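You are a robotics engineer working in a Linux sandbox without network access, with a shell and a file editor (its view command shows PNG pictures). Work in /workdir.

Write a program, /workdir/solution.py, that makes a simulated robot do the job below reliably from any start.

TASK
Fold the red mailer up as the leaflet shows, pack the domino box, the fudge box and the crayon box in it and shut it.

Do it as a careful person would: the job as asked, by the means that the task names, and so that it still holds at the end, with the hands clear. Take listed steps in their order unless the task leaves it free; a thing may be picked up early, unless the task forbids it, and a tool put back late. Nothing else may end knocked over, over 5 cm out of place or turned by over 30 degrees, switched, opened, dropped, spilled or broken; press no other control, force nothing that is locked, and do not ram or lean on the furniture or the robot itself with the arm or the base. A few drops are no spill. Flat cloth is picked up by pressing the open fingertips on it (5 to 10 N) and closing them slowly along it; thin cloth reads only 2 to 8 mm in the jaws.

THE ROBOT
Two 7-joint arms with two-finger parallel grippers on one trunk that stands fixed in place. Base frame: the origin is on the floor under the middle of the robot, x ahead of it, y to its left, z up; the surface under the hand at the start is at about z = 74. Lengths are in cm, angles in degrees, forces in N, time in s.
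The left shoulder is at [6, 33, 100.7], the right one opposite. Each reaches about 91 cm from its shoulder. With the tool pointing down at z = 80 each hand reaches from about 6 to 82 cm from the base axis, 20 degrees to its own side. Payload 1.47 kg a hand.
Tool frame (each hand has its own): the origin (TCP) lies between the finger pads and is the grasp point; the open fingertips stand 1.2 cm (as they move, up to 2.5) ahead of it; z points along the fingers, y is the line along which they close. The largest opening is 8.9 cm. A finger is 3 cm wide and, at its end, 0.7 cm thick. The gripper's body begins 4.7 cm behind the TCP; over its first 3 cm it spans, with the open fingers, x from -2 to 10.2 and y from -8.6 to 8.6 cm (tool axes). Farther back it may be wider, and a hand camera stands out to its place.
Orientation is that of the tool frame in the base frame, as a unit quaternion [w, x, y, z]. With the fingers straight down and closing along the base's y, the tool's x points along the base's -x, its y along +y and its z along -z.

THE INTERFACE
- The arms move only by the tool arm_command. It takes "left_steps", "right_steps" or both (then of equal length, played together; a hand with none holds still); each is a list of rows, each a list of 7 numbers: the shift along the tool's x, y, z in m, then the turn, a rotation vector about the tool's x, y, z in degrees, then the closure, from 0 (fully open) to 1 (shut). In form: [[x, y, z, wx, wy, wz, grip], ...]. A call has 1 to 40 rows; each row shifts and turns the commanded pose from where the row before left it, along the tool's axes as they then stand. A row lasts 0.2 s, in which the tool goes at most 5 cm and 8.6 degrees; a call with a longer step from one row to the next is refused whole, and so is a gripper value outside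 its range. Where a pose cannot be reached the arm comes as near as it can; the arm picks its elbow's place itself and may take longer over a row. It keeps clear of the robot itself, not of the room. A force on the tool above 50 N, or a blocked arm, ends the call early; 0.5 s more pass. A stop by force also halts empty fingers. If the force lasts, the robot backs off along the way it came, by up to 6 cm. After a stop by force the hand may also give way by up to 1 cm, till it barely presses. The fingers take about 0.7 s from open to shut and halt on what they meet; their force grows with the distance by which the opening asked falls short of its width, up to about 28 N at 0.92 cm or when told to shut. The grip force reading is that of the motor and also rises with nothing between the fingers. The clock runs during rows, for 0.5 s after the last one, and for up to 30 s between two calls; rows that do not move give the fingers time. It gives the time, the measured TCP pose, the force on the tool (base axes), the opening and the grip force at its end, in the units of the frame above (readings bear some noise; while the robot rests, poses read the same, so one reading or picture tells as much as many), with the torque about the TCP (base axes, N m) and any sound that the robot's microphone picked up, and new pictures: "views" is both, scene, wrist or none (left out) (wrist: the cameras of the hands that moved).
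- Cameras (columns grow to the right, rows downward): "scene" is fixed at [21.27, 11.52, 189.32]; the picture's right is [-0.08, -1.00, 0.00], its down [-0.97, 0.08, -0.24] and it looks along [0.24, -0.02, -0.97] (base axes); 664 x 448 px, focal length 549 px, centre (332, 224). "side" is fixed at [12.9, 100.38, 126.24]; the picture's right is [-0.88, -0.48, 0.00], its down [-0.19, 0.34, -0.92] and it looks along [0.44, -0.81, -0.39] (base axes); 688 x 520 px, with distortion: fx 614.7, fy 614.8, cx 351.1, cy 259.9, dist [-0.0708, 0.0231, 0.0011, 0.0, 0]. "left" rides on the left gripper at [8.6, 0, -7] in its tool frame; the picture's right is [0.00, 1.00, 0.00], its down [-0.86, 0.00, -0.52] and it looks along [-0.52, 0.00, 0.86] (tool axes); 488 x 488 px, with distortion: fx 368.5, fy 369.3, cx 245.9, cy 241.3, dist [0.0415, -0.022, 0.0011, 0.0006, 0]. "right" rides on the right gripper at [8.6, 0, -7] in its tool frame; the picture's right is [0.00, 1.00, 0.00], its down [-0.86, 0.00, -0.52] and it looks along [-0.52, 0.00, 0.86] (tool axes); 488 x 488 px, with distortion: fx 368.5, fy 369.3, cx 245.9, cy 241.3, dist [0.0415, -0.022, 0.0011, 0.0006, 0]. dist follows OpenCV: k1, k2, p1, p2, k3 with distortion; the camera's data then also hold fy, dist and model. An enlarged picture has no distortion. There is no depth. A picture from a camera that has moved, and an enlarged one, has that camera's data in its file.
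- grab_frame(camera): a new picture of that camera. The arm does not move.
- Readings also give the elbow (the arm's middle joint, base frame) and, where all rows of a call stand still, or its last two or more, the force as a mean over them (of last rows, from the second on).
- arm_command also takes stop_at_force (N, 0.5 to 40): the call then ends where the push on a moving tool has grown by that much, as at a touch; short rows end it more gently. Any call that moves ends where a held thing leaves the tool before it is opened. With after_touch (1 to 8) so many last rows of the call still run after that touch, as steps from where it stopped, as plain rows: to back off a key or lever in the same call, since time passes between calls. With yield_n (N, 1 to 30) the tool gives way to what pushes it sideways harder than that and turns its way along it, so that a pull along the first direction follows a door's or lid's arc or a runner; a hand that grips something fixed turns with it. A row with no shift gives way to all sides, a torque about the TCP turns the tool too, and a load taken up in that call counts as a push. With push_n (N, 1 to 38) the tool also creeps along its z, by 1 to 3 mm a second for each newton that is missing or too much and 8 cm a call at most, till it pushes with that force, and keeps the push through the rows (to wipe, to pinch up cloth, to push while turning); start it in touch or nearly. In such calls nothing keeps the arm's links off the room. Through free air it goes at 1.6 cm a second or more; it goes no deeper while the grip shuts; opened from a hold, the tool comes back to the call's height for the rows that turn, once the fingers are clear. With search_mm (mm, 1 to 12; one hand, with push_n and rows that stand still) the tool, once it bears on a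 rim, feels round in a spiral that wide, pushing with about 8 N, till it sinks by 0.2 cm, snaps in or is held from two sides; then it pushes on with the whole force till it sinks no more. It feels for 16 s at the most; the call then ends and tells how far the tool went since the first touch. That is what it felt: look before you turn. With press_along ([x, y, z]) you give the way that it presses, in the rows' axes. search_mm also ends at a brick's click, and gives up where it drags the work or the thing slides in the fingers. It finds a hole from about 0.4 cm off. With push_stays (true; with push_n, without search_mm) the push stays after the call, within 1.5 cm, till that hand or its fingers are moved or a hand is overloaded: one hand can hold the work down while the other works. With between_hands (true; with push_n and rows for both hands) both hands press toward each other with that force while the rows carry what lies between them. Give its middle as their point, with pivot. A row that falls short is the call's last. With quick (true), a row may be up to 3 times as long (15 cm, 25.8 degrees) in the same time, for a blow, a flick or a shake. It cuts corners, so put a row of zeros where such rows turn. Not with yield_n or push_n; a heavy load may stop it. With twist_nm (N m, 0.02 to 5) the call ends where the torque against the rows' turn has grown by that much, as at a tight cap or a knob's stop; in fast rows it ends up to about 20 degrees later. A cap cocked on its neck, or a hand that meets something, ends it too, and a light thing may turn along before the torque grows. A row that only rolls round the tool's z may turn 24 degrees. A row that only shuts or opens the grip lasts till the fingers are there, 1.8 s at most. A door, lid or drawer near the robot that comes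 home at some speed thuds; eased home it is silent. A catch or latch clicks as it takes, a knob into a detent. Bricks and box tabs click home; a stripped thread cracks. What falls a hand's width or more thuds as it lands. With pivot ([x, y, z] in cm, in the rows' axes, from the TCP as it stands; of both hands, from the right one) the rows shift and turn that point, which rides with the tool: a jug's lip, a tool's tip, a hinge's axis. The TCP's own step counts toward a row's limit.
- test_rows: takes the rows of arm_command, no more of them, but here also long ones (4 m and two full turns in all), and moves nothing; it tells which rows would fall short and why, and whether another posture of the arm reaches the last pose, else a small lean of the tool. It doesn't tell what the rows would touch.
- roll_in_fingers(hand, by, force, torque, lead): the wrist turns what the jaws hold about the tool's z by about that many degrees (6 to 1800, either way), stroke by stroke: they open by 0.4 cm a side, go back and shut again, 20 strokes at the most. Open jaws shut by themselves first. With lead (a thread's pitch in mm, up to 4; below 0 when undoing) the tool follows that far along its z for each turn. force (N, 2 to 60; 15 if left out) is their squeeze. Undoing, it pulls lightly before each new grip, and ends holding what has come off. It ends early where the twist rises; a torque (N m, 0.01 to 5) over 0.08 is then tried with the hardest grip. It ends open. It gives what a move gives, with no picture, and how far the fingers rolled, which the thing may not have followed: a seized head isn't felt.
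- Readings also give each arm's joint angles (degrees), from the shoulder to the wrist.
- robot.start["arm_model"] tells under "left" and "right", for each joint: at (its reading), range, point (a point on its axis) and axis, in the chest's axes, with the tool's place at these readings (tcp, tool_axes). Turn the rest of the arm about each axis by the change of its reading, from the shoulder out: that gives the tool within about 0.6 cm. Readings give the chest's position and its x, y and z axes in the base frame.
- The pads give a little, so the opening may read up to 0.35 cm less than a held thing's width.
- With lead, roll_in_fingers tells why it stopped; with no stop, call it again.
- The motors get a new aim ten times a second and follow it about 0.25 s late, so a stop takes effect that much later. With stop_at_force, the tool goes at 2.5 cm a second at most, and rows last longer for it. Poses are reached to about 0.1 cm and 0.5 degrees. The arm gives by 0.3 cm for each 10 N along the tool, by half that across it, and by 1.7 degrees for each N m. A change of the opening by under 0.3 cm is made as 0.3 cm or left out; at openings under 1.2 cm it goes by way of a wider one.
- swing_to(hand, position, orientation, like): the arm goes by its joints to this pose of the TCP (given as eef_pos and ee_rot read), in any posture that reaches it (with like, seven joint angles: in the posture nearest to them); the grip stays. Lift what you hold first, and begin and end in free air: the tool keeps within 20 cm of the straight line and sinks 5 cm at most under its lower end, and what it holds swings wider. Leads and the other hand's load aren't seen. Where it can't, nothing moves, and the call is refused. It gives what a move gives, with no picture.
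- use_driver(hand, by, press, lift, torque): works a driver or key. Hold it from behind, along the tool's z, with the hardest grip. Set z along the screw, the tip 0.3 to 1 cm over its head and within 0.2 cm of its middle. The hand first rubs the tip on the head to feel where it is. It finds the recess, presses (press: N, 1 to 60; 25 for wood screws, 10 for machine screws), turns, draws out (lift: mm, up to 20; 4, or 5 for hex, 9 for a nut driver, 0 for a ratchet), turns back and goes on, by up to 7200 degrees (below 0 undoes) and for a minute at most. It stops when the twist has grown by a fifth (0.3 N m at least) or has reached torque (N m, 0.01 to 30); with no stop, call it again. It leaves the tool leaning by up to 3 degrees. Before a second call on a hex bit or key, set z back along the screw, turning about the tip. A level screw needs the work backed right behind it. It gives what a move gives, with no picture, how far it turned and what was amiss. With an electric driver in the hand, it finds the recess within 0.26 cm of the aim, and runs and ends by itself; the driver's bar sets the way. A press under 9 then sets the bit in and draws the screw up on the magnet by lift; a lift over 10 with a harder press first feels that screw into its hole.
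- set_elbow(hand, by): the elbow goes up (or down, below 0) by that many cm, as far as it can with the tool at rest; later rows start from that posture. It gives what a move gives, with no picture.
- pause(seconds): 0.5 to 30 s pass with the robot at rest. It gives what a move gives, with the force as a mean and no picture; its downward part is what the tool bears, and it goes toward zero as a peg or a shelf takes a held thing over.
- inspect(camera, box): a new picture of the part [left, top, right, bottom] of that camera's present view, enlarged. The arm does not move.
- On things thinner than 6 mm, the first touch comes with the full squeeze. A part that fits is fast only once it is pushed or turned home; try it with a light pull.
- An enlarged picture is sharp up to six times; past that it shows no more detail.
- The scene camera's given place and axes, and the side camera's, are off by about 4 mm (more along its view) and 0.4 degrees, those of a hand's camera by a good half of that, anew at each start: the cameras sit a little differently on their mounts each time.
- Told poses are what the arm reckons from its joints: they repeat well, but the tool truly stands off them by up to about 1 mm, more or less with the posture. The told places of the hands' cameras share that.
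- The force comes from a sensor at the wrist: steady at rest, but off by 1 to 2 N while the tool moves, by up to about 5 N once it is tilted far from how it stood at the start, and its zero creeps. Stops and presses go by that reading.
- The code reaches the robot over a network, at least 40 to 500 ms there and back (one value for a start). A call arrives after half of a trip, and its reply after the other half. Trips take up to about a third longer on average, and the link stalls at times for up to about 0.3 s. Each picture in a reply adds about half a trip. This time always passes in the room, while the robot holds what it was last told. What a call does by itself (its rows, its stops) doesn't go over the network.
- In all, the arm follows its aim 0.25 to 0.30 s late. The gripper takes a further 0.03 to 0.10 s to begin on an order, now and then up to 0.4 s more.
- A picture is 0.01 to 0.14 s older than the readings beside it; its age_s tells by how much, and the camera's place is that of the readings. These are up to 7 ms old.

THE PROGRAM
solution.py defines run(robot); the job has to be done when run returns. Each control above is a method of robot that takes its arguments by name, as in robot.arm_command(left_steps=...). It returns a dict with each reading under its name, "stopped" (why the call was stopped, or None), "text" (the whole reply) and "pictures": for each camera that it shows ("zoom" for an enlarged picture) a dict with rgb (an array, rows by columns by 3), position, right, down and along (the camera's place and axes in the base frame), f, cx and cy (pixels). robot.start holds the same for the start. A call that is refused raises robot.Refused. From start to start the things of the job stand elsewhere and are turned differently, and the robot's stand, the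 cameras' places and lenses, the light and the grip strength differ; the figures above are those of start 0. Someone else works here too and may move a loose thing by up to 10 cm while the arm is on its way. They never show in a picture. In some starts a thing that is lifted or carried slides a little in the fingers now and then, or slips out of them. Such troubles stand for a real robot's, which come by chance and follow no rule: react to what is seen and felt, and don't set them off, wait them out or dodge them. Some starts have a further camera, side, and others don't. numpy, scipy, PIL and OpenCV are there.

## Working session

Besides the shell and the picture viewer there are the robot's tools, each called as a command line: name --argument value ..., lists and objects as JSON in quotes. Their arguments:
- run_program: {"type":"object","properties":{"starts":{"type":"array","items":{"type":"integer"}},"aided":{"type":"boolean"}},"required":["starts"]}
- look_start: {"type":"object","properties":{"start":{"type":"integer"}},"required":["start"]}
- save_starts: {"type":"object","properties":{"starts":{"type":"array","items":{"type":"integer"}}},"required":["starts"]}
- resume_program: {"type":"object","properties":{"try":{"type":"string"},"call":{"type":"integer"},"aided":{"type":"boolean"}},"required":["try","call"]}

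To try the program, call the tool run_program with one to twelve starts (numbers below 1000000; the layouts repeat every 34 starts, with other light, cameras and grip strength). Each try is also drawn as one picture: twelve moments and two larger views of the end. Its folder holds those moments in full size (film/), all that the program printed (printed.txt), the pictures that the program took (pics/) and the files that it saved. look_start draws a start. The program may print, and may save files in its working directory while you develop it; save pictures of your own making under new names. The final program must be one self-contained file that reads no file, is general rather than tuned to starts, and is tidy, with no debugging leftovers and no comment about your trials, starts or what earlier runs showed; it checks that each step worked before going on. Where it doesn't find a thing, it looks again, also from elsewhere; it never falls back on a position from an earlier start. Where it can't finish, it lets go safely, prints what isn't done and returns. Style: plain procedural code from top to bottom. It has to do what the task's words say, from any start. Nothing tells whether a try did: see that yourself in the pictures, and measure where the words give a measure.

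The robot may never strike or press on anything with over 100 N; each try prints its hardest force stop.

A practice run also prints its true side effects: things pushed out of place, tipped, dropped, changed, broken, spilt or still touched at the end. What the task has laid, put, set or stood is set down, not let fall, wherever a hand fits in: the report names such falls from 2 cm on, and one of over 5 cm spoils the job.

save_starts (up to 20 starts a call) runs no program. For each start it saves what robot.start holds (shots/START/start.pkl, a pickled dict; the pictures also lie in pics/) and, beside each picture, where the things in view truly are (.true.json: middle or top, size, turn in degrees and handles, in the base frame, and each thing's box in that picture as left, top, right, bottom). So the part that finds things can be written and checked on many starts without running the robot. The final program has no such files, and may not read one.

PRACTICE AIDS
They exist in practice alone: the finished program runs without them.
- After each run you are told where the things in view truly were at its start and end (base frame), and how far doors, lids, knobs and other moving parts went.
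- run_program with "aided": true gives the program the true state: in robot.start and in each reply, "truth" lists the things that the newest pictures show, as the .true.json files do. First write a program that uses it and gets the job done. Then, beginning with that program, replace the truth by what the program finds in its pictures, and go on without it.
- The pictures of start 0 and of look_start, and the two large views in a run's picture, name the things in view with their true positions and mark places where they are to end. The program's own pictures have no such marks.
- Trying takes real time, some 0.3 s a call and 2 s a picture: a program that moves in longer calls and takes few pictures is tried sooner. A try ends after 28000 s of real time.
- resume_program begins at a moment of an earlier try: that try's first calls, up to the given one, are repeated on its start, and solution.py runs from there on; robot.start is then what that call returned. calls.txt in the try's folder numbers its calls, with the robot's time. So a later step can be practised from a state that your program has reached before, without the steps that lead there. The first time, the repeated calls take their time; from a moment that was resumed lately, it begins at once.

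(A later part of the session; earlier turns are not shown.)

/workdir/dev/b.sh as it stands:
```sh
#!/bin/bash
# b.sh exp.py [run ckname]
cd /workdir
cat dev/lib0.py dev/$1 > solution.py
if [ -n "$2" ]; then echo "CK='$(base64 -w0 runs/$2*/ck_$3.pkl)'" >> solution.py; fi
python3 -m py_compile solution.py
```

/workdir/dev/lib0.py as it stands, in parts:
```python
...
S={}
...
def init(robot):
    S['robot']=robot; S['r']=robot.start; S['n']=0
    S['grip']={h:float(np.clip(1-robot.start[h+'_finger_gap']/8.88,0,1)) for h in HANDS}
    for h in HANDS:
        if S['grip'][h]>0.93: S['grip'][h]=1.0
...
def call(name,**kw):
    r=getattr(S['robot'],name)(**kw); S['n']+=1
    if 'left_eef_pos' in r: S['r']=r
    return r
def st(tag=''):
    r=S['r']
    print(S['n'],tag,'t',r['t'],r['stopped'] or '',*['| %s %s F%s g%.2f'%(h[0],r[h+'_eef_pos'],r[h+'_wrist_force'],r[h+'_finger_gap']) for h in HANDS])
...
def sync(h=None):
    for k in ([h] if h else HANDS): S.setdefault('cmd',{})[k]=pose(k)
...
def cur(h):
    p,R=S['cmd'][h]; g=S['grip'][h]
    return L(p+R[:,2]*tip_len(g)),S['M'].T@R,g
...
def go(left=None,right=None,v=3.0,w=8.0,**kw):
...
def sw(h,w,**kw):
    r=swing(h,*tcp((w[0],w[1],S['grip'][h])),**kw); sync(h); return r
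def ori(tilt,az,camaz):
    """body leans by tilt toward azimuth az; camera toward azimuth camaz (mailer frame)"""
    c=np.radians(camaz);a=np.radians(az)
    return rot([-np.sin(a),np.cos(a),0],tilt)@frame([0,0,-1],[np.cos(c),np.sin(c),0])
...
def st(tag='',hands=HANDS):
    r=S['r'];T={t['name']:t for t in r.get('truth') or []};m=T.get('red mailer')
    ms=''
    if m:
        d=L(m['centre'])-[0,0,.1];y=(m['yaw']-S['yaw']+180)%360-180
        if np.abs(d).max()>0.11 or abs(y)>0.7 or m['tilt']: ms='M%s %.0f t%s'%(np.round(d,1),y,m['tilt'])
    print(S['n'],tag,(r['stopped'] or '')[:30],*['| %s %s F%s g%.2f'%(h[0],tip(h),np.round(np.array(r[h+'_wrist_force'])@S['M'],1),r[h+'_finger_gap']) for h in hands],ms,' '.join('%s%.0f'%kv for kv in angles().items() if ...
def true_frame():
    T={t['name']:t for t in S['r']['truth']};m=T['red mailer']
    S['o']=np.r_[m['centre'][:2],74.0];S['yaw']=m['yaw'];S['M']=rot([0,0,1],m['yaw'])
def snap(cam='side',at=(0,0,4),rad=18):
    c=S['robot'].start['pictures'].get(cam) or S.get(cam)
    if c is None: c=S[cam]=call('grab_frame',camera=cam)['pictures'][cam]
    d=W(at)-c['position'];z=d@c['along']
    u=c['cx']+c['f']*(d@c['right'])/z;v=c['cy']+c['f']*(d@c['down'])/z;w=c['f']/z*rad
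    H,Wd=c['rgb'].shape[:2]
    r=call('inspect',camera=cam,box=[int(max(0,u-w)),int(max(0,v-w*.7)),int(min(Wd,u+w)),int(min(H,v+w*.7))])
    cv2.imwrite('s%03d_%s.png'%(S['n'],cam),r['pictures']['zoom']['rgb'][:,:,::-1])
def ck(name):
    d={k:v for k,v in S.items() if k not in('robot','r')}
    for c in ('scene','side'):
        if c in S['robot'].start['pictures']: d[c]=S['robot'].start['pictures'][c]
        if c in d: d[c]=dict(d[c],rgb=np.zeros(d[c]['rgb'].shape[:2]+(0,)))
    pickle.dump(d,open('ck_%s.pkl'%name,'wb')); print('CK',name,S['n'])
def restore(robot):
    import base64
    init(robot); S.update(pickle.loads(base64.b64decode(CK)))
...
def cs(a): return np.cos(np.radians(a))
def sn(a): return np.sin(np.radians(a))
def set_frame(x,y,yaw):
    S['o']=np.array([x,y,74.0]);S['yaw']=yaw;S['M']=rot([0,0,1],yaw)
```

run_program --starts '[30]' --aided true

```text
start 30: the program ran to its end; ended at 85 s after 28 calls; force stops 0; side effects: mailer is still touched; picture: runs/013_start30/film.png
truly, at the start (base frame, cm): red mailer middle [50.0, 9.2, 74.1], turned -76.0 degrees; domino box middle [45.7, -30.0, 74.8], turned 128.0 degrees; red mailer inside top [50.4, 9.3, 74.3], turned -76.0 degrees; fudge box middle [57.9, 43.7, 74.8], turned -127.0 degrees; crayon box middle [69.4, -9.2, 74.8], turned 143.0 degrees; red mailer left wall top middle [46.1, 24.7, 74.1], turned to 0.0 degrees (shut 90.0, open 0.0); red mailer left inner wall middle [45.2, 28.5, 74.1], turned to 0.0 degrees (shut 90.0, open 0.0); red mailer left outer wall middle [47.1, 20.9, 74.1], turned to -0.0 degrees (shut 90.0, open 0.0); red mailer left back ear middle [55.9, 21.3, 74.1], turned to 0.0 degrees (shut 90.0, open 0.0); red mailer left front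 ear middle [39.1, 17.1, 74.1], turned to -0.0 degrees (shut 90.0, open 0.0); red mailer right inner wall middle [54.9, -10.0, 74.1], turned to 0.0 degrees (shut 90.0, open 0.0); red mailer right wall top middle [53.9, -6.3, 74.1], turned to 0.0 degrees (shut 90.0, open 0.0); red mailer right front ear middle [44.2, -2.8, 74.1], turned to -0.0 degrees (shut 90.0, open 0.0); red mailer right outer wall middle [53.0, -2.4, 74.1], turned to -0.0 degrees (shut 90.0, open 0.0); red mailer left lid wing middle [64.4, 23.1, 74.1], turned to 0.0 degrees (shut 90.0, open 0.0); red mailer back wall middle [58.6, 11.4, 74.1], turned to -0.0 degrees (shut 90.0, open 0.0)
truly, at the end (base frame, cm): red mailer middle [46.3, 8.6, 74.1], turned -78.0 degrees; domino box middle [45.7, -30.0, 74.8], turned 128.0 degrees; red mailer inside top [46.7, 8.7, 74.3], turned -78.0 degrees; fudge box middle [57.9, 43.7, 74.8], turned -127.0 degrees; crayon box middle [69.4, -9.2, 74.8], turned 143.0 degrees; red mailer back wall middle [54.9, 10.3, 74.1], turned to 0.0 degrees (shut 90.0, open 0.0); red mailer front wall middle [37.7, 6.8, 74.2], turned to 0.1 degrees (shut 90.0, open 0.0); red mailer left outer wall middle [43.9, 20.3, 74.2], turned to 0.0 degrees (shut 90.0, open 0.0); red mailer right outer wall middle [48.7, -3.2, 74.2], turned to 0.0 degrees (shut 90.0, open 0.0); red mailer right front ear middle [39.9, -3.2, 74.2], turned to 0.0 degrees (shut 90.0, open 0.0); red mailer left back ear middle [52.7, 20.4, 74.2], turned to 0.2 degrees (shut 90.0, open 0.0); red mailer right back ear middle [56.8, 0.2, 74.2], turned to 0.0 degrees (shut 90.0, open 0.0); red mailer left front ear middle [35.8, 16.9, 74.2], turned to 0.0 degrees (shut 90.0, open 0.0); red mailer left wall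 top middle [43.1, 24.3, 74.2], turned to -0.0 degrees (shut 90.0, open 0.0); red mailer right wall top middle [49.5, -7.1, 74.2], turned to -0.0 degrees (shut 90.0, open 0.0); red mailer lid middle [63.4, 12.1, 74.1], turned to -0.0 degrees (shut 90.0, open 0.0)
truly, parts that move: red mailer left wall top turns from 90 (shut) to 0 (open) degrees: 0 at the start, 0 to 0 on the way, -0 at the end; red mailer left inner wall turns from 90 (shut) to 0 (open) degrees: 0 at the start, 0 to 0 on the way, 0 at the end; red mailer left outer wall turns from 90 (shut) to 0 (open) degrees: -0 at the start, -0 to 0.1 on the way, 0 at the end; red mailer left back ear turns from 90 (shut) to 0 (open) degrees: 0 at the start, 0 to 0.3 on the way, 0.2 at the end; red mailer left front ear turns from 90 (shut) to 0 (open) degrees: -0 at the start, -0 to -0 on the way, 0 at the end; red mailer right inner wall turns from 90 (shut) to 0 (open) degrees: 0 at the start, 0 to 0 on the way, 0 at the end; red mailer right wall top turns from 90 (shut) to 0 (open) degrees: 0 at the start, 0 to 0 on the way, -0 at the end; red mailer right front ear turns from 90 (shut) to 0 (open) degrees: -0 at the start, -0 to -0 on the way, 0 at the end
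3   | l [0.02 2.99 0.29] F[-1.8 -2.1  6.9] g8.91 | r [18.5  -6.12 29.86] F[-0.  -0.1  0. ] g8.87  
4   | l [0.05 3.17 0.31] F[-1.2  2.1  6.1] g8.91 | r [19.23  5.56 29.86] F[ 0.1 -0.2  0.2] g8.87 M[ 0.3  3.1 -0. ] 11 t0 
[51.1, 6.2, 29.7, 141.3, -69.7, 51.8, -134.5]
9   | l [0.04 3.06 0.86] F[-2.9 -4.5 16.5] g8.91 | r [  4.05 -11.5   -1.53] F[ 1.  -0.   1.4] g0.00 M[ 0.4  3.2 -0. ] 12 t0 
CK a 9
10 10  | r [  4.06 -11.49   0.5 ] F[ 1.6 -0.2  1.3] g0.00 M[ 0.4  3.2 -0. ] 12 t0 
11 back  | r [  4.05 -11.46  -0.66] F[ 1.4 -0.3  1.4] g0.00 M[ 0.4  3.2 -0. ] 12 t0 
12 20  | r [  4.09 -11.31   1.52] F[ 1.2 -0.3  1. ] g0.00 M[ 0.4  3.2 -0. ] 12 t0 
13 back  | r [  4.04 -11.42  -0.69] F[ 1.4 -0.2  1.2] g0.00 M[ 0.4  3.2 -0. ] 12 t0 
14 30  | r [  4.05 -10.99   2.58] F[ 1.4 -0.4  1.1] g0.00 M[ 0.4  3.2 -0. ] 12 t0 
15 back  | r [  4.06 -11.45  -0.67] F[ 1.4 -0.1  1. ] g0.00 M[ 0.4  3.2 -0. ] 12 t0 
16 45  | r [  4.08 -10.14   4.05] F[ 1.6 -0.   1.2] g0.00 M[ 0.4  3.2 -0. ] 12 t0 
17 back  | r [  4.01 -11.46  -0.69] F[1.3 0.1 1.1] g0.00 M[ 0.4  3.2 -0. ] 12 t0 
18 60  | r [ 4.05 -8.9   5.2 ] F[1.3 0.1 1. ] g0.00 M[ 0.4  3.2 -0. ] 12 t0 
19 back  | r [  4.   -11.49  -0.7 ] F[ 1.6 -0.2  1.3] g0.00 M[ 0.4  3.2 -0. ] 12 t0 
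20 90  | r [ 4.06 -5.89  6.43] F[1.6 0.3 1.2] g0.00 M[ 0.4  3.2 -0. ] 12 t0 
21 back  | r [  4.05 -11.36   1.54] F[ 1.4 -0.   1.5] g0.00 M[ 0.4  3.2 -0. ] 12 t0 
22 120  | r [ 4.03 -2.65  5.93] F[ 1.1 -0.   0.7] g0.00 M[ 0.4  3.2 -0. ] 12 t0 
23 back  | r [  4.07 -10.51   3.57] F[1.3 0.2 1.3] g0.00 M[ 0.4  3.2 -0. ] 12 t0 
24 150  | r [ 4.08 -0.06  3.89] F[ 0.6 -0.1  0.2] g0.00 M[ 0.4  3.3 -0. ] 12 t0 
25 back  | r [ 4.07 -8.97  5.17] F[0.9 0.1 1.1] g0.00 M[ 0.4  3.3 -0. ] 12 t0 
26 5s  M[ 0.4  3.3 -0. ] 12 t0 
27 25s  M[ 0.4  3.3 -0. ] 12 t0 
CK b 27
```

```bash
cd /workdir; cat > dev/e3.py <<'E'
def run(robot):
    restore(robot)
    RR=ori(45,-90,0)
    go(right=[([4,-14,-1.5],RR,1),([8,-14,8],RR,1),([20,-10,18],RR,1)])
    for tilt,az,g,z,v in ((25,90,0,.55,1),(45,90,0,.9,1),(0,90,1,0,1),(30,180,1,.2,1),(0,90,0,-.5,.3),(10,90,0,.2,1)):
        go(left=(cur('left')[0]+[0,0,2],cur('left')[1],cur('left')[2]))
        true_frame()
        RL=ori(tilt,az,90)
        go(left=([0,3,2],RL,g));go(left=([0,3,z],RL,g),v=.5);st((tilt,az,g),['left'])
        go(left=([0,0,z],RL,g),v=v);st(' -3',['left'])
        go(left=([0,3,z],RL,g),v=v);st(' 0',['left'])
E
dev/b.sh e3.py 013 a
```

```text
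(no output)
```

resume_program --try "013_start30" --call 9 --aided true

```text
start 30: the program ran to its end; ended at 58 s after 31 calls; force stops 0; side effects: mailer is still touched; picture: runs/014_start30/film.png
truly, at the start (base frame, cm): red mailer middle [50.0, 9.2, 74.1], turned -76.0 degrees; domino box middle [45.7, -30.0, 74.8], turned 128.0 degrees; red mailer inside top [50.4, 9.3, 74.3], turned -76.0 degrees; fudge box middle [57.9, 43.7, 74.8], turned -127.0 degrees; crayon box middle [69.4, -9.2, 74.8], turned 143.0 degrees; red mailer left wall top middle [46.1, 24.7, 74.1], turned to 0.0 degrees (shut 90.0, open 0.0); red mailer left inner wall middle [45.2, 28.5, 74.1], turned to 0.0 degrees (shut 90.0, open 0.0); red mailer left outer wall middle [47.1, 20.9, 74.1], turned to -0.0 degrees (shut 90.0, open 0.0); red mailer left back ear middle [55.9, 21.3, 74.1], turned to 0.0 degrees (shut 90.0, open 0.0); red mailer left front ear middle [39.1, 17.1, 74.1], turned to -0.0 degrees (shut 90.0, open 0.0); red mailer right inner wall middle [54.9, -10.0, 74.1], turned to 0.0 degrees (shut 90.0, open 0.0); red mailer right wall top middle [53.9, -6.3, 74.1], turned to 0.0 degrees (shut 90.0, open 0.0); red mailer right front ear middle [44.2, -2.8, 74.1], turned to -0.0 degrees (shut 90.0, open 0.0); red mailer right outer wall middle [53.0, -2.4, 74.1], turned to -0.0 degrees (shut 90.0, open 0.0); red mailer left lid wing middle [64.4, 23.1, 74.1], turned to 0.0 degrees (shut 90.0, open 0.0); red mailer back wall middle [58.6, 11.4, 74.1], turned to -0.0 degrees (shut 90.0, open 0.0)
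truly, at the end (base frame, cm): red mailer middle [47.7, 7.3, 74.1], turned -78.0 degrees; domino box middle [45.7, -30.0, 74.8], turned 128.0 degrees; red mailer inside top [48.1, 7.4, 74.3], turned -78.0 degrees; fudge box middle [57.9, 43.7, 74.8], turned -127.0 degrees; crayon box middle [69.4, -9.2, 74.8], turned 143.0 degrees; red mailer back wall middle [56.3, 9.1, 74.1], turned to 0.0 degrees (shut 90.0, open 0.0); red mailer front wall middle [39.1, 5.5, 74.2], turned to 0.2 degrees (shut 90.0, open 0.0); red mailer left back ear middle [54.0, 19.1, 74.2], turned to 0.5 degrees (shut 90.0, open 0.0); red mailer right back ear middle [58.3, -1.0, 74.2], turned to 0.4 degrees (shut 90.0, open 0.0); red mailer left outer wall middle [45.2, 19.1, 74.1], turned to 0.0 degrees (shut 90.0, open 0.0); red mailer right outer wall middle [50.2, -4.4, 74.2], turned to 0.1 degrees (shut 90.0, open 0.0); red mailer lid middle [64.8, 10.9, 74.1], turned to -0.0 degrees (shut 90.0, open 0.0); red mailer left front ear middle [37.1, 15.6, 74.2], turned to 0.4 degrees (shut 90.0, open 0.0); red mailer right front ear middle [41.3, -4.5, 74.2], turned to 0.0 degrees (shut 90.0, open 0.0); red mailer left wall top middle [44.4, 23.0, 74.2], turned to 0.0 degrees (shut 90.0, open 0.0); red mailer right wall top middle [51.0, -8.3, 74.2], turned to -0.0 degrees (shut 90.0, open 0.0)
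truly, parts that move: red mailer left wall top turns from 90 (shut) to 0 (open) degrees: 0 at the start, 0 to 0 on the way, 0 at the end; red mailer left inner wall turns from 90 (shut) to 0 (open) degrees: 0 at the start, 0 to 0 on the way, 0 at the end; red mailer left outer wall turns from 90 (shut) to 0 (open) degrees: -0 at the start, -0 to 0.1 on the way, 0 at the end; red mailer left back ear turns from 90 (shut) to 0 (open) degrees: 0 at the start, 0 to 0.5 on the way, 0.5 at the end; red mailer left front ear turns from 90 (shut) to 0 (open) degrees: -0 at the start, -0 to 0.4 on the way, 0.4 at the end; red mailer right inner wall turns from 90 (shut) to 0 (open) degrees: 0 at the start, 0 to 0 on the way, 0 at the end; red mailer right wall top turns from 90 (shut) to 0 (open) degrees: 0 at the start, 0 to 0 on the way, -0 at the end; red mailer right front ear turns from 90 (shut) to 0 (open) degrees: -0 at the start, -0 to -0 on the way, 0 at the end
13 (25, 90, 0)  | l [0.02 3.03 0.88] F[-2.2 -1.7  9. ] g8.91  
14  -3  | l [0.07 0.28 0.89] F[-0.1  3.9  8.2] g8.91 M[ 0.  -1.7 -0. ] 0 t0 
15  0  | l [0.18 2.84 0.89] F[-0.3 -3.7  9.8] g8.91 M[ 0.2  0.4 -0. ] -1 t0 
18 (45, 90, 0)  | l [0.07 3.02 1.29] F[-3.3 -2.7 12. ] g8.87  
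19  -3  | l [0.06 0.4  1.32] F[0.1 3.8 8.5] g8.91 M[ 0.1 -1.9 -0. ] 1 t0 
20  0  | l [0.2  2.91 1.3 ] F[-1.  -3.4 11.5] g8.87 M[ 0.2  0.3 -0. ] 0 t0 
23 (0, 90, 1)  | l [0.06 2.96 0.27] F[-1.4 -2.   6.2] g0.00  
24  -3  | l [0.04 0.21 0.27] F[-0.2  2.7  5.6] g0.00 M[ 0.1 -1.2  0.1] 0 t0 
25  0  | l [0.06 2.88 0.25] F[-0.6 -3.7  8.7] g0.00 M[ 0.2 -0.  -0. ] 0 t0 
28 (30, 180, 1)  | l [0.08 3.05 0.46] F[-1.6 -2.   5.4] g0.00  
29  -3  | l [0.01 0.19 0.46] F[-0.4  1.7  5. ] g0.00 M[ 0.1 -1.5 -0. ] 1 t0 
30  0  | l [0.1  2.84 0.42] F[-0.5 -3.3  7.1] g0.00 M[ 0.4  0.2 -0. ] 0 t0 
33 (0, 90, 0)  | l [0.14 3.06 0.26] F[-3.3 -5.  16.3] g8.91  
34  -3  | l [0.19 0.4  0.14] F[-0.9  2.6  9.2] g9.12 M[ 0.2 -2.5 -0. ] 0 t0 
35  0  | l [ 0.24  2.93 -0.03] F[-1.  -4.1  9.7] g9.12 M[ 0.4  0.  -0. ] 0 t0 
   >> 36 ['stopped in row 1 (left hand): the held thing left the tool; the commanded pose is now the measured one']
38 (10, 90, 0)  | l [0.03 3.05 0.52] F[-1.5 -2.   6.4] g8.87  
39  -3  | l [0.03 0.26 0.54] F[-0.4  2.6  5.5] g8.91 M[ 0.2 -1.8 -0. ] 1 t0 
40  0  | l [0.16 2.86 0.53] F[-0.1 -3.3  8.4] g8.97 M[ 0.3  0.4 -0. ] 1 t0
```

```bash
cd /workdir; cat > dev/e3.py <<'E'
def run(robot):
    init(robot); true_frame(); sync()
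    go(left=(cur('left')[0],cur('left')[1],1),right=(cur('right')[0],cur('right')[1],1))
    RL=ori(0,90,90)
    sw('left',([-14,8,10],RL));sw('right',([14,8,10],RL))
    go(left=([-14,7.5,1],RL,1),right=([14,7.5,1],RL,1));go(left=([-14,7.5,0],RL,1),right=([14,7.5,0],RL,1),v=.4);st()
    set_frame(42.5,9,-90)
    go(left=([-13.4,6.9,0],RL,1),right=([13.4,6.9,0],RL,1),v=.7,w=3);st()
    go(left=([-14,8,5],RL,1),right=([14,8,5],RL,1))
    true_frame()
    RL=ori(25,90,90)
    RR=ori(45,-90,0)
    sw('right',([4,-16,8],RR));print(S['r']['right_joint angles'])
    go(left=([0,3,2],RL,0));go(left=([0,3,.5],RL,0),v=.4)
    go(right=[([4,-14,-1.5],RR,1),([4,-11.5,-1.5],RR,1)],v=1.5);st()
    ck('a')
    def arc(a,r=6.3,d=.8): return [4,-5.15-r*cs(a)-d*sn(a),.15+r*sn(a)-d*cs(a)]
    R=lambda a: ori(45 if a<90 else 45-(a-90)*.4,-90,0)
    a0=0
    for a,back in((10,0),(20,0),(30,0),(45,0),(60,0),(90,20),(120,40),(150,60)):
        go(right=[(arc(b),R(b),1) for b in np.linspace(a0,a,10)]);st(a,['right'])
        go(right=[(arc(b),R(b),1) for b in np.linspace(a,back,10)]);st('back',['right'])
        a0=back
    call('pause',seconds=5);st('5s',[])
    call('pause',seconds=20);st('25s',[])
    ck('b')
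    snap('side',(2,-6,5),22)
E
dev/b.sh e3.py
```

```text
(no output)
```

run_program --starts '[30]' --aided true

```text
start 30: the program ran to its end; ended at 92 s after 30 calls; force stops 0; side effects: mailer is still touched; picture: runs/015_start30/film.png
truly, at the start (base frame, cm): red mailer middle [50.0, 9.2, 74.1], turned -76.0 degrees; domino box middle [45.7, -30.0, 74.8], turned 128.0 degrees; red mailer inside top [50.4, 9.3, 74.3], turned -76.0 degrees; fudge box middle [57.9, 43.7, 74.8], turned -127.0 degrees; crayon box middle [69.4, -9.2, 74.8], turned 143.0 degrees; red mailer left wall top middle [46.1, 24.7, 74.1], turned to 0.0 degrees (shut 90.0, open 0.0); red mailer left inner wall middle [45.2, 28.5, 74.1], turned to 0.0 degrees (shut 90.0, open 0.0); red mailer left outer wall middle [47.1, 20.9, 74.1], turned to -0.0 degrees (shut 90.0, open 0.0); red mailer left back ear middle [55.9, 21.3, 74.1], turned to 0.0 degrees (shut 90.0, open 0.0); red mailer left front ear middle [39.1, 17.1, 74.1], turned to -0.0 degrees (shut 90.0, open 0.0); red mailer right inner wall middle [54.9, -10.0, 74.1], turned to 0.0 degrees (shut 90.0, open 0.0); red mailer right wall top middle [53.9, -6.3, 74.1], turned to 0.0 degrees (shut 90.0, open 0.0); red mailer right front ear middle [44.2, -2.8, 74.1], turned to -0.0 degrees (shut 90.0, open 0.0); red mailer right outer wall middle [53.0, -2.4, 74.1], turned to -0.0 degrees (shut 90.0, open 0.0); red mailer left lid wing middle [64.4, 23.1, 74.1], turned to 0.0 degrees (shut 90.0, open 0.0); red mailer back wall middle [58.6, 11.4, 74.1], turned to -0.0 degrees (shut 90.0, open 0.0)
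truly, at the end (base frame, cm): red mailer middle [43.0, 8.9, 74.1], turned -89.0 degrees; domino box middle [45.7, -30.0, 74.8], turned 128.0 degrees; red mailer inside top [43.4, 8.9, 74.3], turned -89.0 degrees; fudge box middle [57.9, 43.7, 74.8], turned -127.0 degrees; crayon box middle [69.4, -9.2, 74.8], turned 143.0 degrees; red mailer back wall middle [51.8, 9.1, 74.6], turned to 6.4 degrees (shut 90.0, open 0.0); red mailer front wall middle [36.6, 8.7, 77.6], turned to 70.2 degrees (shut 90.0, open 0.0); red mailer right front ear middle [36.9, -1.6, 77.4], turned to -0.8 degrees (shut 90.0, open 0.0); red mailer left back ear middle [51.4, 19.3, 74.5], turned to 0.1 degrees (shut 90.0, open 0.0); red mailer right back ear middle [51.9, -1.2, 74.6], turned to 0.4 degrees (shut 90.0, open 0.0); red mailer left outer wall middle [42.7, 20.9, 74.2], turned to 0.2 degrees (shut 90.0, open 0.0); red mailer right outer wall middle [43.3, -3.1, 74.2], turned to 0.3 degrees (shut 90.0, open 0.0); red mailer lid middle [60.4, 9.3, 75.5], turned to -0.3 degrees (shut 90.0, open 0.0); red mailer left front ear middle [36.4, 19.0, 77.4], turned to -0.8 degrees (shut 90.0, open 0.0); red mailer left wall top middle [42.6, 24.8, 74.2], turned to 0.0 degrees (shut 90.0, open 0.0); red mailer right wall top middle [43.4, -7.1, 74.2], turned to -0.0 degrees (shut 90.0, open 0.0)
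truly, parts that move: red mailer left wall top turns from 90 (shut) to 0 (open) degrees: 0 at the start, 0 to 0 on the way, 0 at the end; red mailer left inner wall turns from 90 (shut) to 0 (open) degrees: 0 at the start, 0 to 0 on the way, 0 at the end; red mailer left outer wall turns from 90 (shut) to 0 (open) degrees: -0 at the start, -0 to 2.1 on the way, 0.2 at the end; red mailer left back ear turns from 90 (shut) to 0 (open) degrees: 0 at the start, 0 to 0.1 on the way, 0.1 at the end; red mailer left front ear turns from 90 (shut) to 0 (open) degrees: -0 at the start, -5.8 to -0 on the way, -0.8 at the end; red mailer right inner wall turns from 90 (shut) to 0 (open) degrees: 0 at the start, 0 to 0 on the way, 0 at the end; red mailer right wall top turns from 90 (shut) to 0 (open) degrees: 0 at the start, 0 to 0 on the way, -0 at the end; red mailer right front ear turns from 90 (shut) to 0 (open) degrees: -0 at the start, -5.8 to -0 on the way, -0.8 at the end
5   | l [-14.06   7.52  -0.02] F[-0.4 -0.2  0.7] g0.00 | r [13.9   7.56  0.02] F[ 0.1 -0.4  0.2] g0.00  
6   | l [-13.47   6.95   0.01] F[-0.6  0.   0.2] g0.00 | r [13.3   6.95  0.07] F[0.6 0.4 1.8] g0.00 M[-0.1  0.2 -0. ] 0 t0 
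[78.5, 31.4, 17.3, 121.9, 111.2, -59.7, 58.0]
11   | l [0.08 3.24 0.93] F[-1.3 -0.2  9.2] g8.91 | r [  3.99 -11.52  -1.5 ] F[ 1.5 -1.7  0.7] g0.00 M[0.1 0.1 0.3] 0 t2 F3 B2
CK a 11
12 10  | r [  3.98 -11.53   0.48] F[ 1.5 -0.7  0.6] g0.00 M[0.1 0.2 0.7] 0 t7 F5 B7 rO1 lO1
13 back  | r [  3.93 -11.48  -0.64] F[ 1.5 -2.4  0.7] g0.00 M[0.1 0.2 0.4] 0 t4 F4 B4 rO1 lO1
14 20  | r [  3.96 -11.35   1.56] F[ 1.7 -1.   0.3] g0.00 M[0.1 0.2 1. ] 0 t10 F6 B10 rO1 lO1
15 back  | r [  3.97 -11.46  -0.64] F[ 0.6 -1.6  0.4] g0.00 M[0.1 0.2 0.4] 0 t4 F4 B4 rO1 lO1
16 30  | r [  3.94 -11.12   2.57] F[ 1.8 -2.8  0.4] g0.00 M[0.1 0.3 1.2] 0 t13 F8 B13 rO1 lO1
17 back  | r [  3.94 -11.43  -0.65] F[ 1.9 -2.1  0.7] g0.00 M[0.1 0.2 0.4] 0 t4 F4 B4 rO1 lO1
18 45  | r [  3.94 -10.21   4.11] F[ 1.  -2.4  0.6] g0.00 M[0.1 0.5 1.7] 0 t18 F10 B18 rO1 lO2
19 back  | r [  3.97 -11.44  -0.66] F[ 1.7 -1.4  1. ] g0.00 M[0.1 0.2 0.5] 0 t5 F3 B5 rO1 lO1
20 60  | r [ 3.98 -9.08  5.2 ] F[ 1.5 -2.7  0.2] g0.00 M[0.1 0.7 2.1] 0 t24 F10 B24 rO2 lO2
21 back  | r [  3.92 -11.44  -0.67] F[ 1.6 -0.7  1.1] g0.00 M[0.1 0.2 0.5] 0 t5 F2 B6 rO1 lO1
22 90  | r [ 3.95 -6.26  6.51] F[ 1.4 -6.2  0.9] g0.00 M[0.1 0.8 2.2] 0 t25 F37 B25 rO2 lO2
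23 back  | r [  3.93 -11.33   1.56] F[ 1.7 -0.4  1.3] g0.00 M[0.1 0.2 0.5] 0 t5 F18 B8 rO1 lO1
24 120  | r [ 3.88 -2.95  6.17] F[ 1.  -6.6  2.2] g0.00 M[0.2 0.7 2.1] 0 t23 F101 B23 rO2 lO2
25 back  | r [  3.95 -10.53   3.59] F[0.9 0.1 1.3] g0.00 M[ 0.2  0.2 -0. ] 0 t0 F49 B7 rO1 lO1
26 150  | r [ 3.93 -0.24  4.32] F[ 0.6 -4.8  4.3] g0.00 M[0.2 0.4 0.1] 1 t0 F138 B6 rfe-6 lfe-6
27 back  | r [ 3.96 -9.06  5.26] F[ 1.3 -0.   1.4] g0.00 M[ 0.2  0.4 -0. ] 1 t0 F70 B6 rfe-1 lfe-1
28 5s  M[ 0.2  0.4 -0. ] 1 t0 F70 B6 rfe-1 lfe-1
29 25s  M[ 0.2  0.4 -0. ] 1 t0 F70 B6 rfe-1 lfe-1
CK b 29
```

```bash
cd /workdir; cat > dev/e3.py <<'E'
def run(robot):
    restore(robot); 
    RL=ori(25,90,90)
    go(left=([0,3,3],RL,0)); true_frame()
    go(left=([0,4.3,2],RL,0));go(left=([0,4.3,.4],RL,0),v=.4)
    def arc(a,r=5.3,d=.8): return [0,-5.15-r*cs(a)-d*sn(a),.15+r*sn(a)-d*cs(a)]
    R=lambda a: ori(45 if a<90 else 45-(a-90)*.3,-90,0)
    a0=60
    for a in(80,90,100,110,120,130,140,150,160,140,120,100,90,80,70,170,70,178,70):
        go(right=[(arc(b),R(b),1) for b in np.linspace(a0,a,2+abs(a-a0)//10)]);st(a,['right'])
        a0=a
    ck('b')
    snap('side',(2,-6,5),22)
E
dev/b.sh e3.py 015 b
```

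```text
(no output)
```

resume_program --try "015_start30" --call 29 --aided true

```text
start 30: the program ran to its end; ended at 127 s after 23 calls; force stops 0; side effects: mailer is still touched; picture: runs/016_start30/film.png
truly, at the start (base frame, cm): red mailer middle [50.0, 9.2, 74.1], turned -76.0 degrees; domino box middle [45.7, -30.0, 74.8], turned 128.0 degrees; red mailer inside top [50.4, 9.3, 74.3], turned -76.0 degrees; fudge box middle [57.9, 43.7, 74.8], turned -127.0 degrees; crayon box middle [69.4, -9.2, 74.8], turned 143.0 degrees; red mailer left wall top middle [46.1, 24.7, 74.1], turned to 0.0 degrees (shut 90.0, open 0.0); red mailer left inner wall middle [45.2, 28.5, 74.1], turned to 0.0 degrees (shut 90.0, open 0.0); red mailer left outer wall middle [47.1, 20.9, 74.1], turned to -0.0 degrees (shut 90.0, open 0.0); red mailer left back ear middle [55.9, 21.3, 74.1], turned to 0.0 degrees (shut 90.0, open 0.0); red mailer left front ear middle [39.1, 17.1, 74.1], turned to -0.0 degrees (shut 90.0, open 0.0); red mailer right inner wall middle [54.9, -10.0, 74.1], turned to 0.0 degrees (shut 90.0, open 0.0); red mailer right wall top middle [53.9, -6.3, 74.1], turned to 0.0 degrees (shut 90.0, open 0.0); red mailer right front ear middle [44.2, -2.8, 74.1], turned to -0.0 degrees (shut 90.0, open 0.0); red mailer right outer wall middle [53.0, -2.4, 74.1], turned to -0.0 degrees (shut 90.0, open 0.0); red mailer left lid wing middle [64.4, 23.1, 74.1], turned to 0.0 degrees (shut 90.0, open 0.0); red mailer back wall middle [58.6, 11.4, 74.1], turned to -0.0 degrees (shut 90.0, open 0.0)
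truly, at the end (base frame, cm): red mailer middle [44.3, 8.9, 74.2], turned -89.0 degrees; domino box middle [45.7, -30.0, 74.8], turned 128.0 degrees; red mailer inside top [44.7, 8.9, 74.3], turned -89.0 degrees; fudge box middle [57.9, 43.7, 74.8], turned -127.0 degrees; crayon box middle [69.4, -9.2, 74.8], turned 143.0 degrees; red mailer back wall middle [53.1, 9.1, 74.5], turned to 6.2 degrees (shut 90.0, open 0.0); red mailer front wall middle [38.7, 8.8, 77.7], turned to 84.2 degrees (shut 90.0, open 0.0); red mailer right back ear middle [53.0, -1.2, 74.5], turned to 0.3 degrees (shut 90.0, open 0.0); red mailer left back ear middle [52.7, 19.3, 74.5], turned to 0.4 degrees (shut 90.0, open 0.0); red mailer left front ear middle [37.9, 19.0, 77.6], turned to -19.0 degrees (shut 90.0, open 0.0); red mailer right front ear middle [38.2, -1.3, 77.6], turned to -19.0 degrees (shut 90.0, open 0.0); red mailer right outer wall middle [44.4, -3.1, 74.2], turned to 0.1 degrees (shut 90.0, open 0.0); red mailer left outer wall middle [44.1, 20.9, 74.2], turned to 0.1 degrees (shut 90.0, open 0.0); red mailer lid middle [61.6, 9.2, 75.4], turned to -0.6 degrees (shut 90.0, open 0.0); red mailer right wall top middle [44.5, -7.1, 74.2], turned to -0.1 degrees (shut 90.0, open 0.0); red mailer right lid wing middle [61.7, -0.7, 75.4], turned to 0.0 degrees (shut 90.0, open 0.0)
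truly, parts that move: red mailer left wall top turns from 90 (shut) to 0 (open) degrees: 0 at the start, 0 to 0 on the way, 0 at the end; red mailer left inner wall turns from 90 (shut) to 0 (open) degrees: 0 at the start, 0 to 0 on the way, 0 at the end; red mailer left outer wall turns from 90 (shut) to 0 (open) degrees: -0 at the start, -0 to 2.1 on the way, 0.1 at the end; red mailer left back ear turns from 90 (shut) to 0 (open) degrees: 0 at the start, 0 to 0.4 on the way, 0.4 at the end; red mailer left front ear turns from 90 (shut) to 0 (open) degrees: -0 at the start, -29.9 to -0 on the way, -19 at the end; red mailer right inner wall turns from 90 (shut) to 0 (open) degrees: 0 at the start, 0 to 0 on the way, 0 at the end; red mailer right wall top turns from 90 (shut) to 0 (open) degrees: 0 at the start, -0.1 to 0 on the way, -0.1 at the end; red mailer right front ear turns from 90 (shut) to 0 (open) degrees: -0 at the start, -29.9 to -0 on the way, -19 at the end
33 80  | r [-0.01 -6.9   5.23] F[1.2 0.1 1.2] g0.00 M[ 0.1 -0.   0.6] 0 t7 F70 B7 rfe-1 lfe-1 rO1 lO1
34 90  | r [-0.08 -5.96  5.46] F[ 1.1 -0.4  1. ] g0.00 M[ 0.1 -0.   0.7] 0 t7 F78 B7 rfe-1 lfe-1 rO1 lO1
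35 100  | r [-0.02 -5.05  5.48] F[ 1.4 -1.4  1.3] g0.00 M[0.1 0.1 0.8] 0 t8 F89 B8 rfe-1 lfe-1 rO1 lO1
36 110  | r [-0.05 -4.08  5.38] F[ 0.3 -1.4  1.8] g0.00 M[0.1 0.1 0.8] 0 t8 F101 B8 rfe-1 lfe-1 rO1 lO1
37 120  | r [-0.04 -3.24  5.12] F[ 0.8 -1.7  2.1] g0.00 M[0.1 0.1 0.9] 0 t9 F112 B9 rfe-1 lfe-1 rO1 lO1
38 130  | r [-0.03 -2.42  4.74] F[ 2.  -2.7  2.5] g0.00 M[0.1 0.1 0.9] 0 t10 F125 B10 rfe-1 lfe-1 rO1 lO1
39 140  | r [-0.03 -1.71  4.23] F[ 1.5 -3.9  2.9] g0.00 M[0.1 0.2 0.9] 0 t9 F136 B9 rfe-2 lfe-2 rO1 lO1
40 150  | r [-0.16 -1.38  3.7 ] F[ 1.8 -8.8  5.8] g0.00 M[0.  0.5 0.6] 0 t6 F139 B6 rfe-4 lfe-4 rO1 lO1
41 160  | r [-0.08 -0.63  3.03] F[ 2.6 -6.1  7.8] g0.00 M[ 0.   1.3 -0. ] 0 t0 F140 B6 L-1 rfe-10 lfe-10 lO1
42 140  | r [-0.01 -1.54  4.16] F[ 0.8 -1.1  1.3] g0.00 M[0.  1.3 0.1] 0 t1 F124 B6 L-1 rfe-1 lfe-1 lO1
43 120  | r [-0.02 -3.16  5.12] F[ 0.7 -0.8  1.4] g0.00 M[0.  1.3 0.2] 0 t2 F102 B6 L-1 rfe-1 lfe-1 lO1
44 100  | r [-0.08 -4.97  5.51] F[ 1.3 -0.3  1.4] g0.00 M[0.  1.3 0.1] 0 t0 F84 B6 L-1 rfe-1 lfe-1 lO1
45 90  | r [-0.05 -5.92  5.37] F[1.8 0.2 1.4] g0.00 M[0.  1.3 0.1] 0 t0 F79 B6 L-1 rfe-1 lfe-1
46 80  | r [-0.02 -6.81  5.24] F[1.2 0.2 1.1] g0.00 M[0.  1.3 0.1] 0 t0 F78 B6 L-1 rfe-1 lfe-1
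47 70  | r [-0.02 -7.7   4.87] F[1.7 0.2 1.3] g0.00 M[0.  1.3 0.1] 0 t0 F78 B6 L-1 rfe-1 lfe-1
48 170  | r [-0.1  -0.32  2.88] F[ 7.  -8.3 18.2] g0.00 M[ 0.   1.3 -0. ] 0 t0 F144 B6 L-1 rfe-18 lfe-18
49 70  | r [-0.07 -7.7   4.91] F[1.6 0.3 1.1] g0.00 M[0.  1.3 0.1] 0 t0 F81 B6 L-1 rfe-9 lfe-9
50 178  | r [-0.11 -0.14  2.55] F[  7.9 -11.   22.6] g0.00 M[ 0.   1.3 -0. ] 0 t0 F149 B6 L-1 rfe-30 lfe-30
51 70  | r [-0.04 -7.73  4.91] F[ 1.4 -0.   1.4] g0.00 M[0.  1.3 0.1] 0 t0 F84 B6 L-1 rfe-19 lfe-19
CK b 51
```

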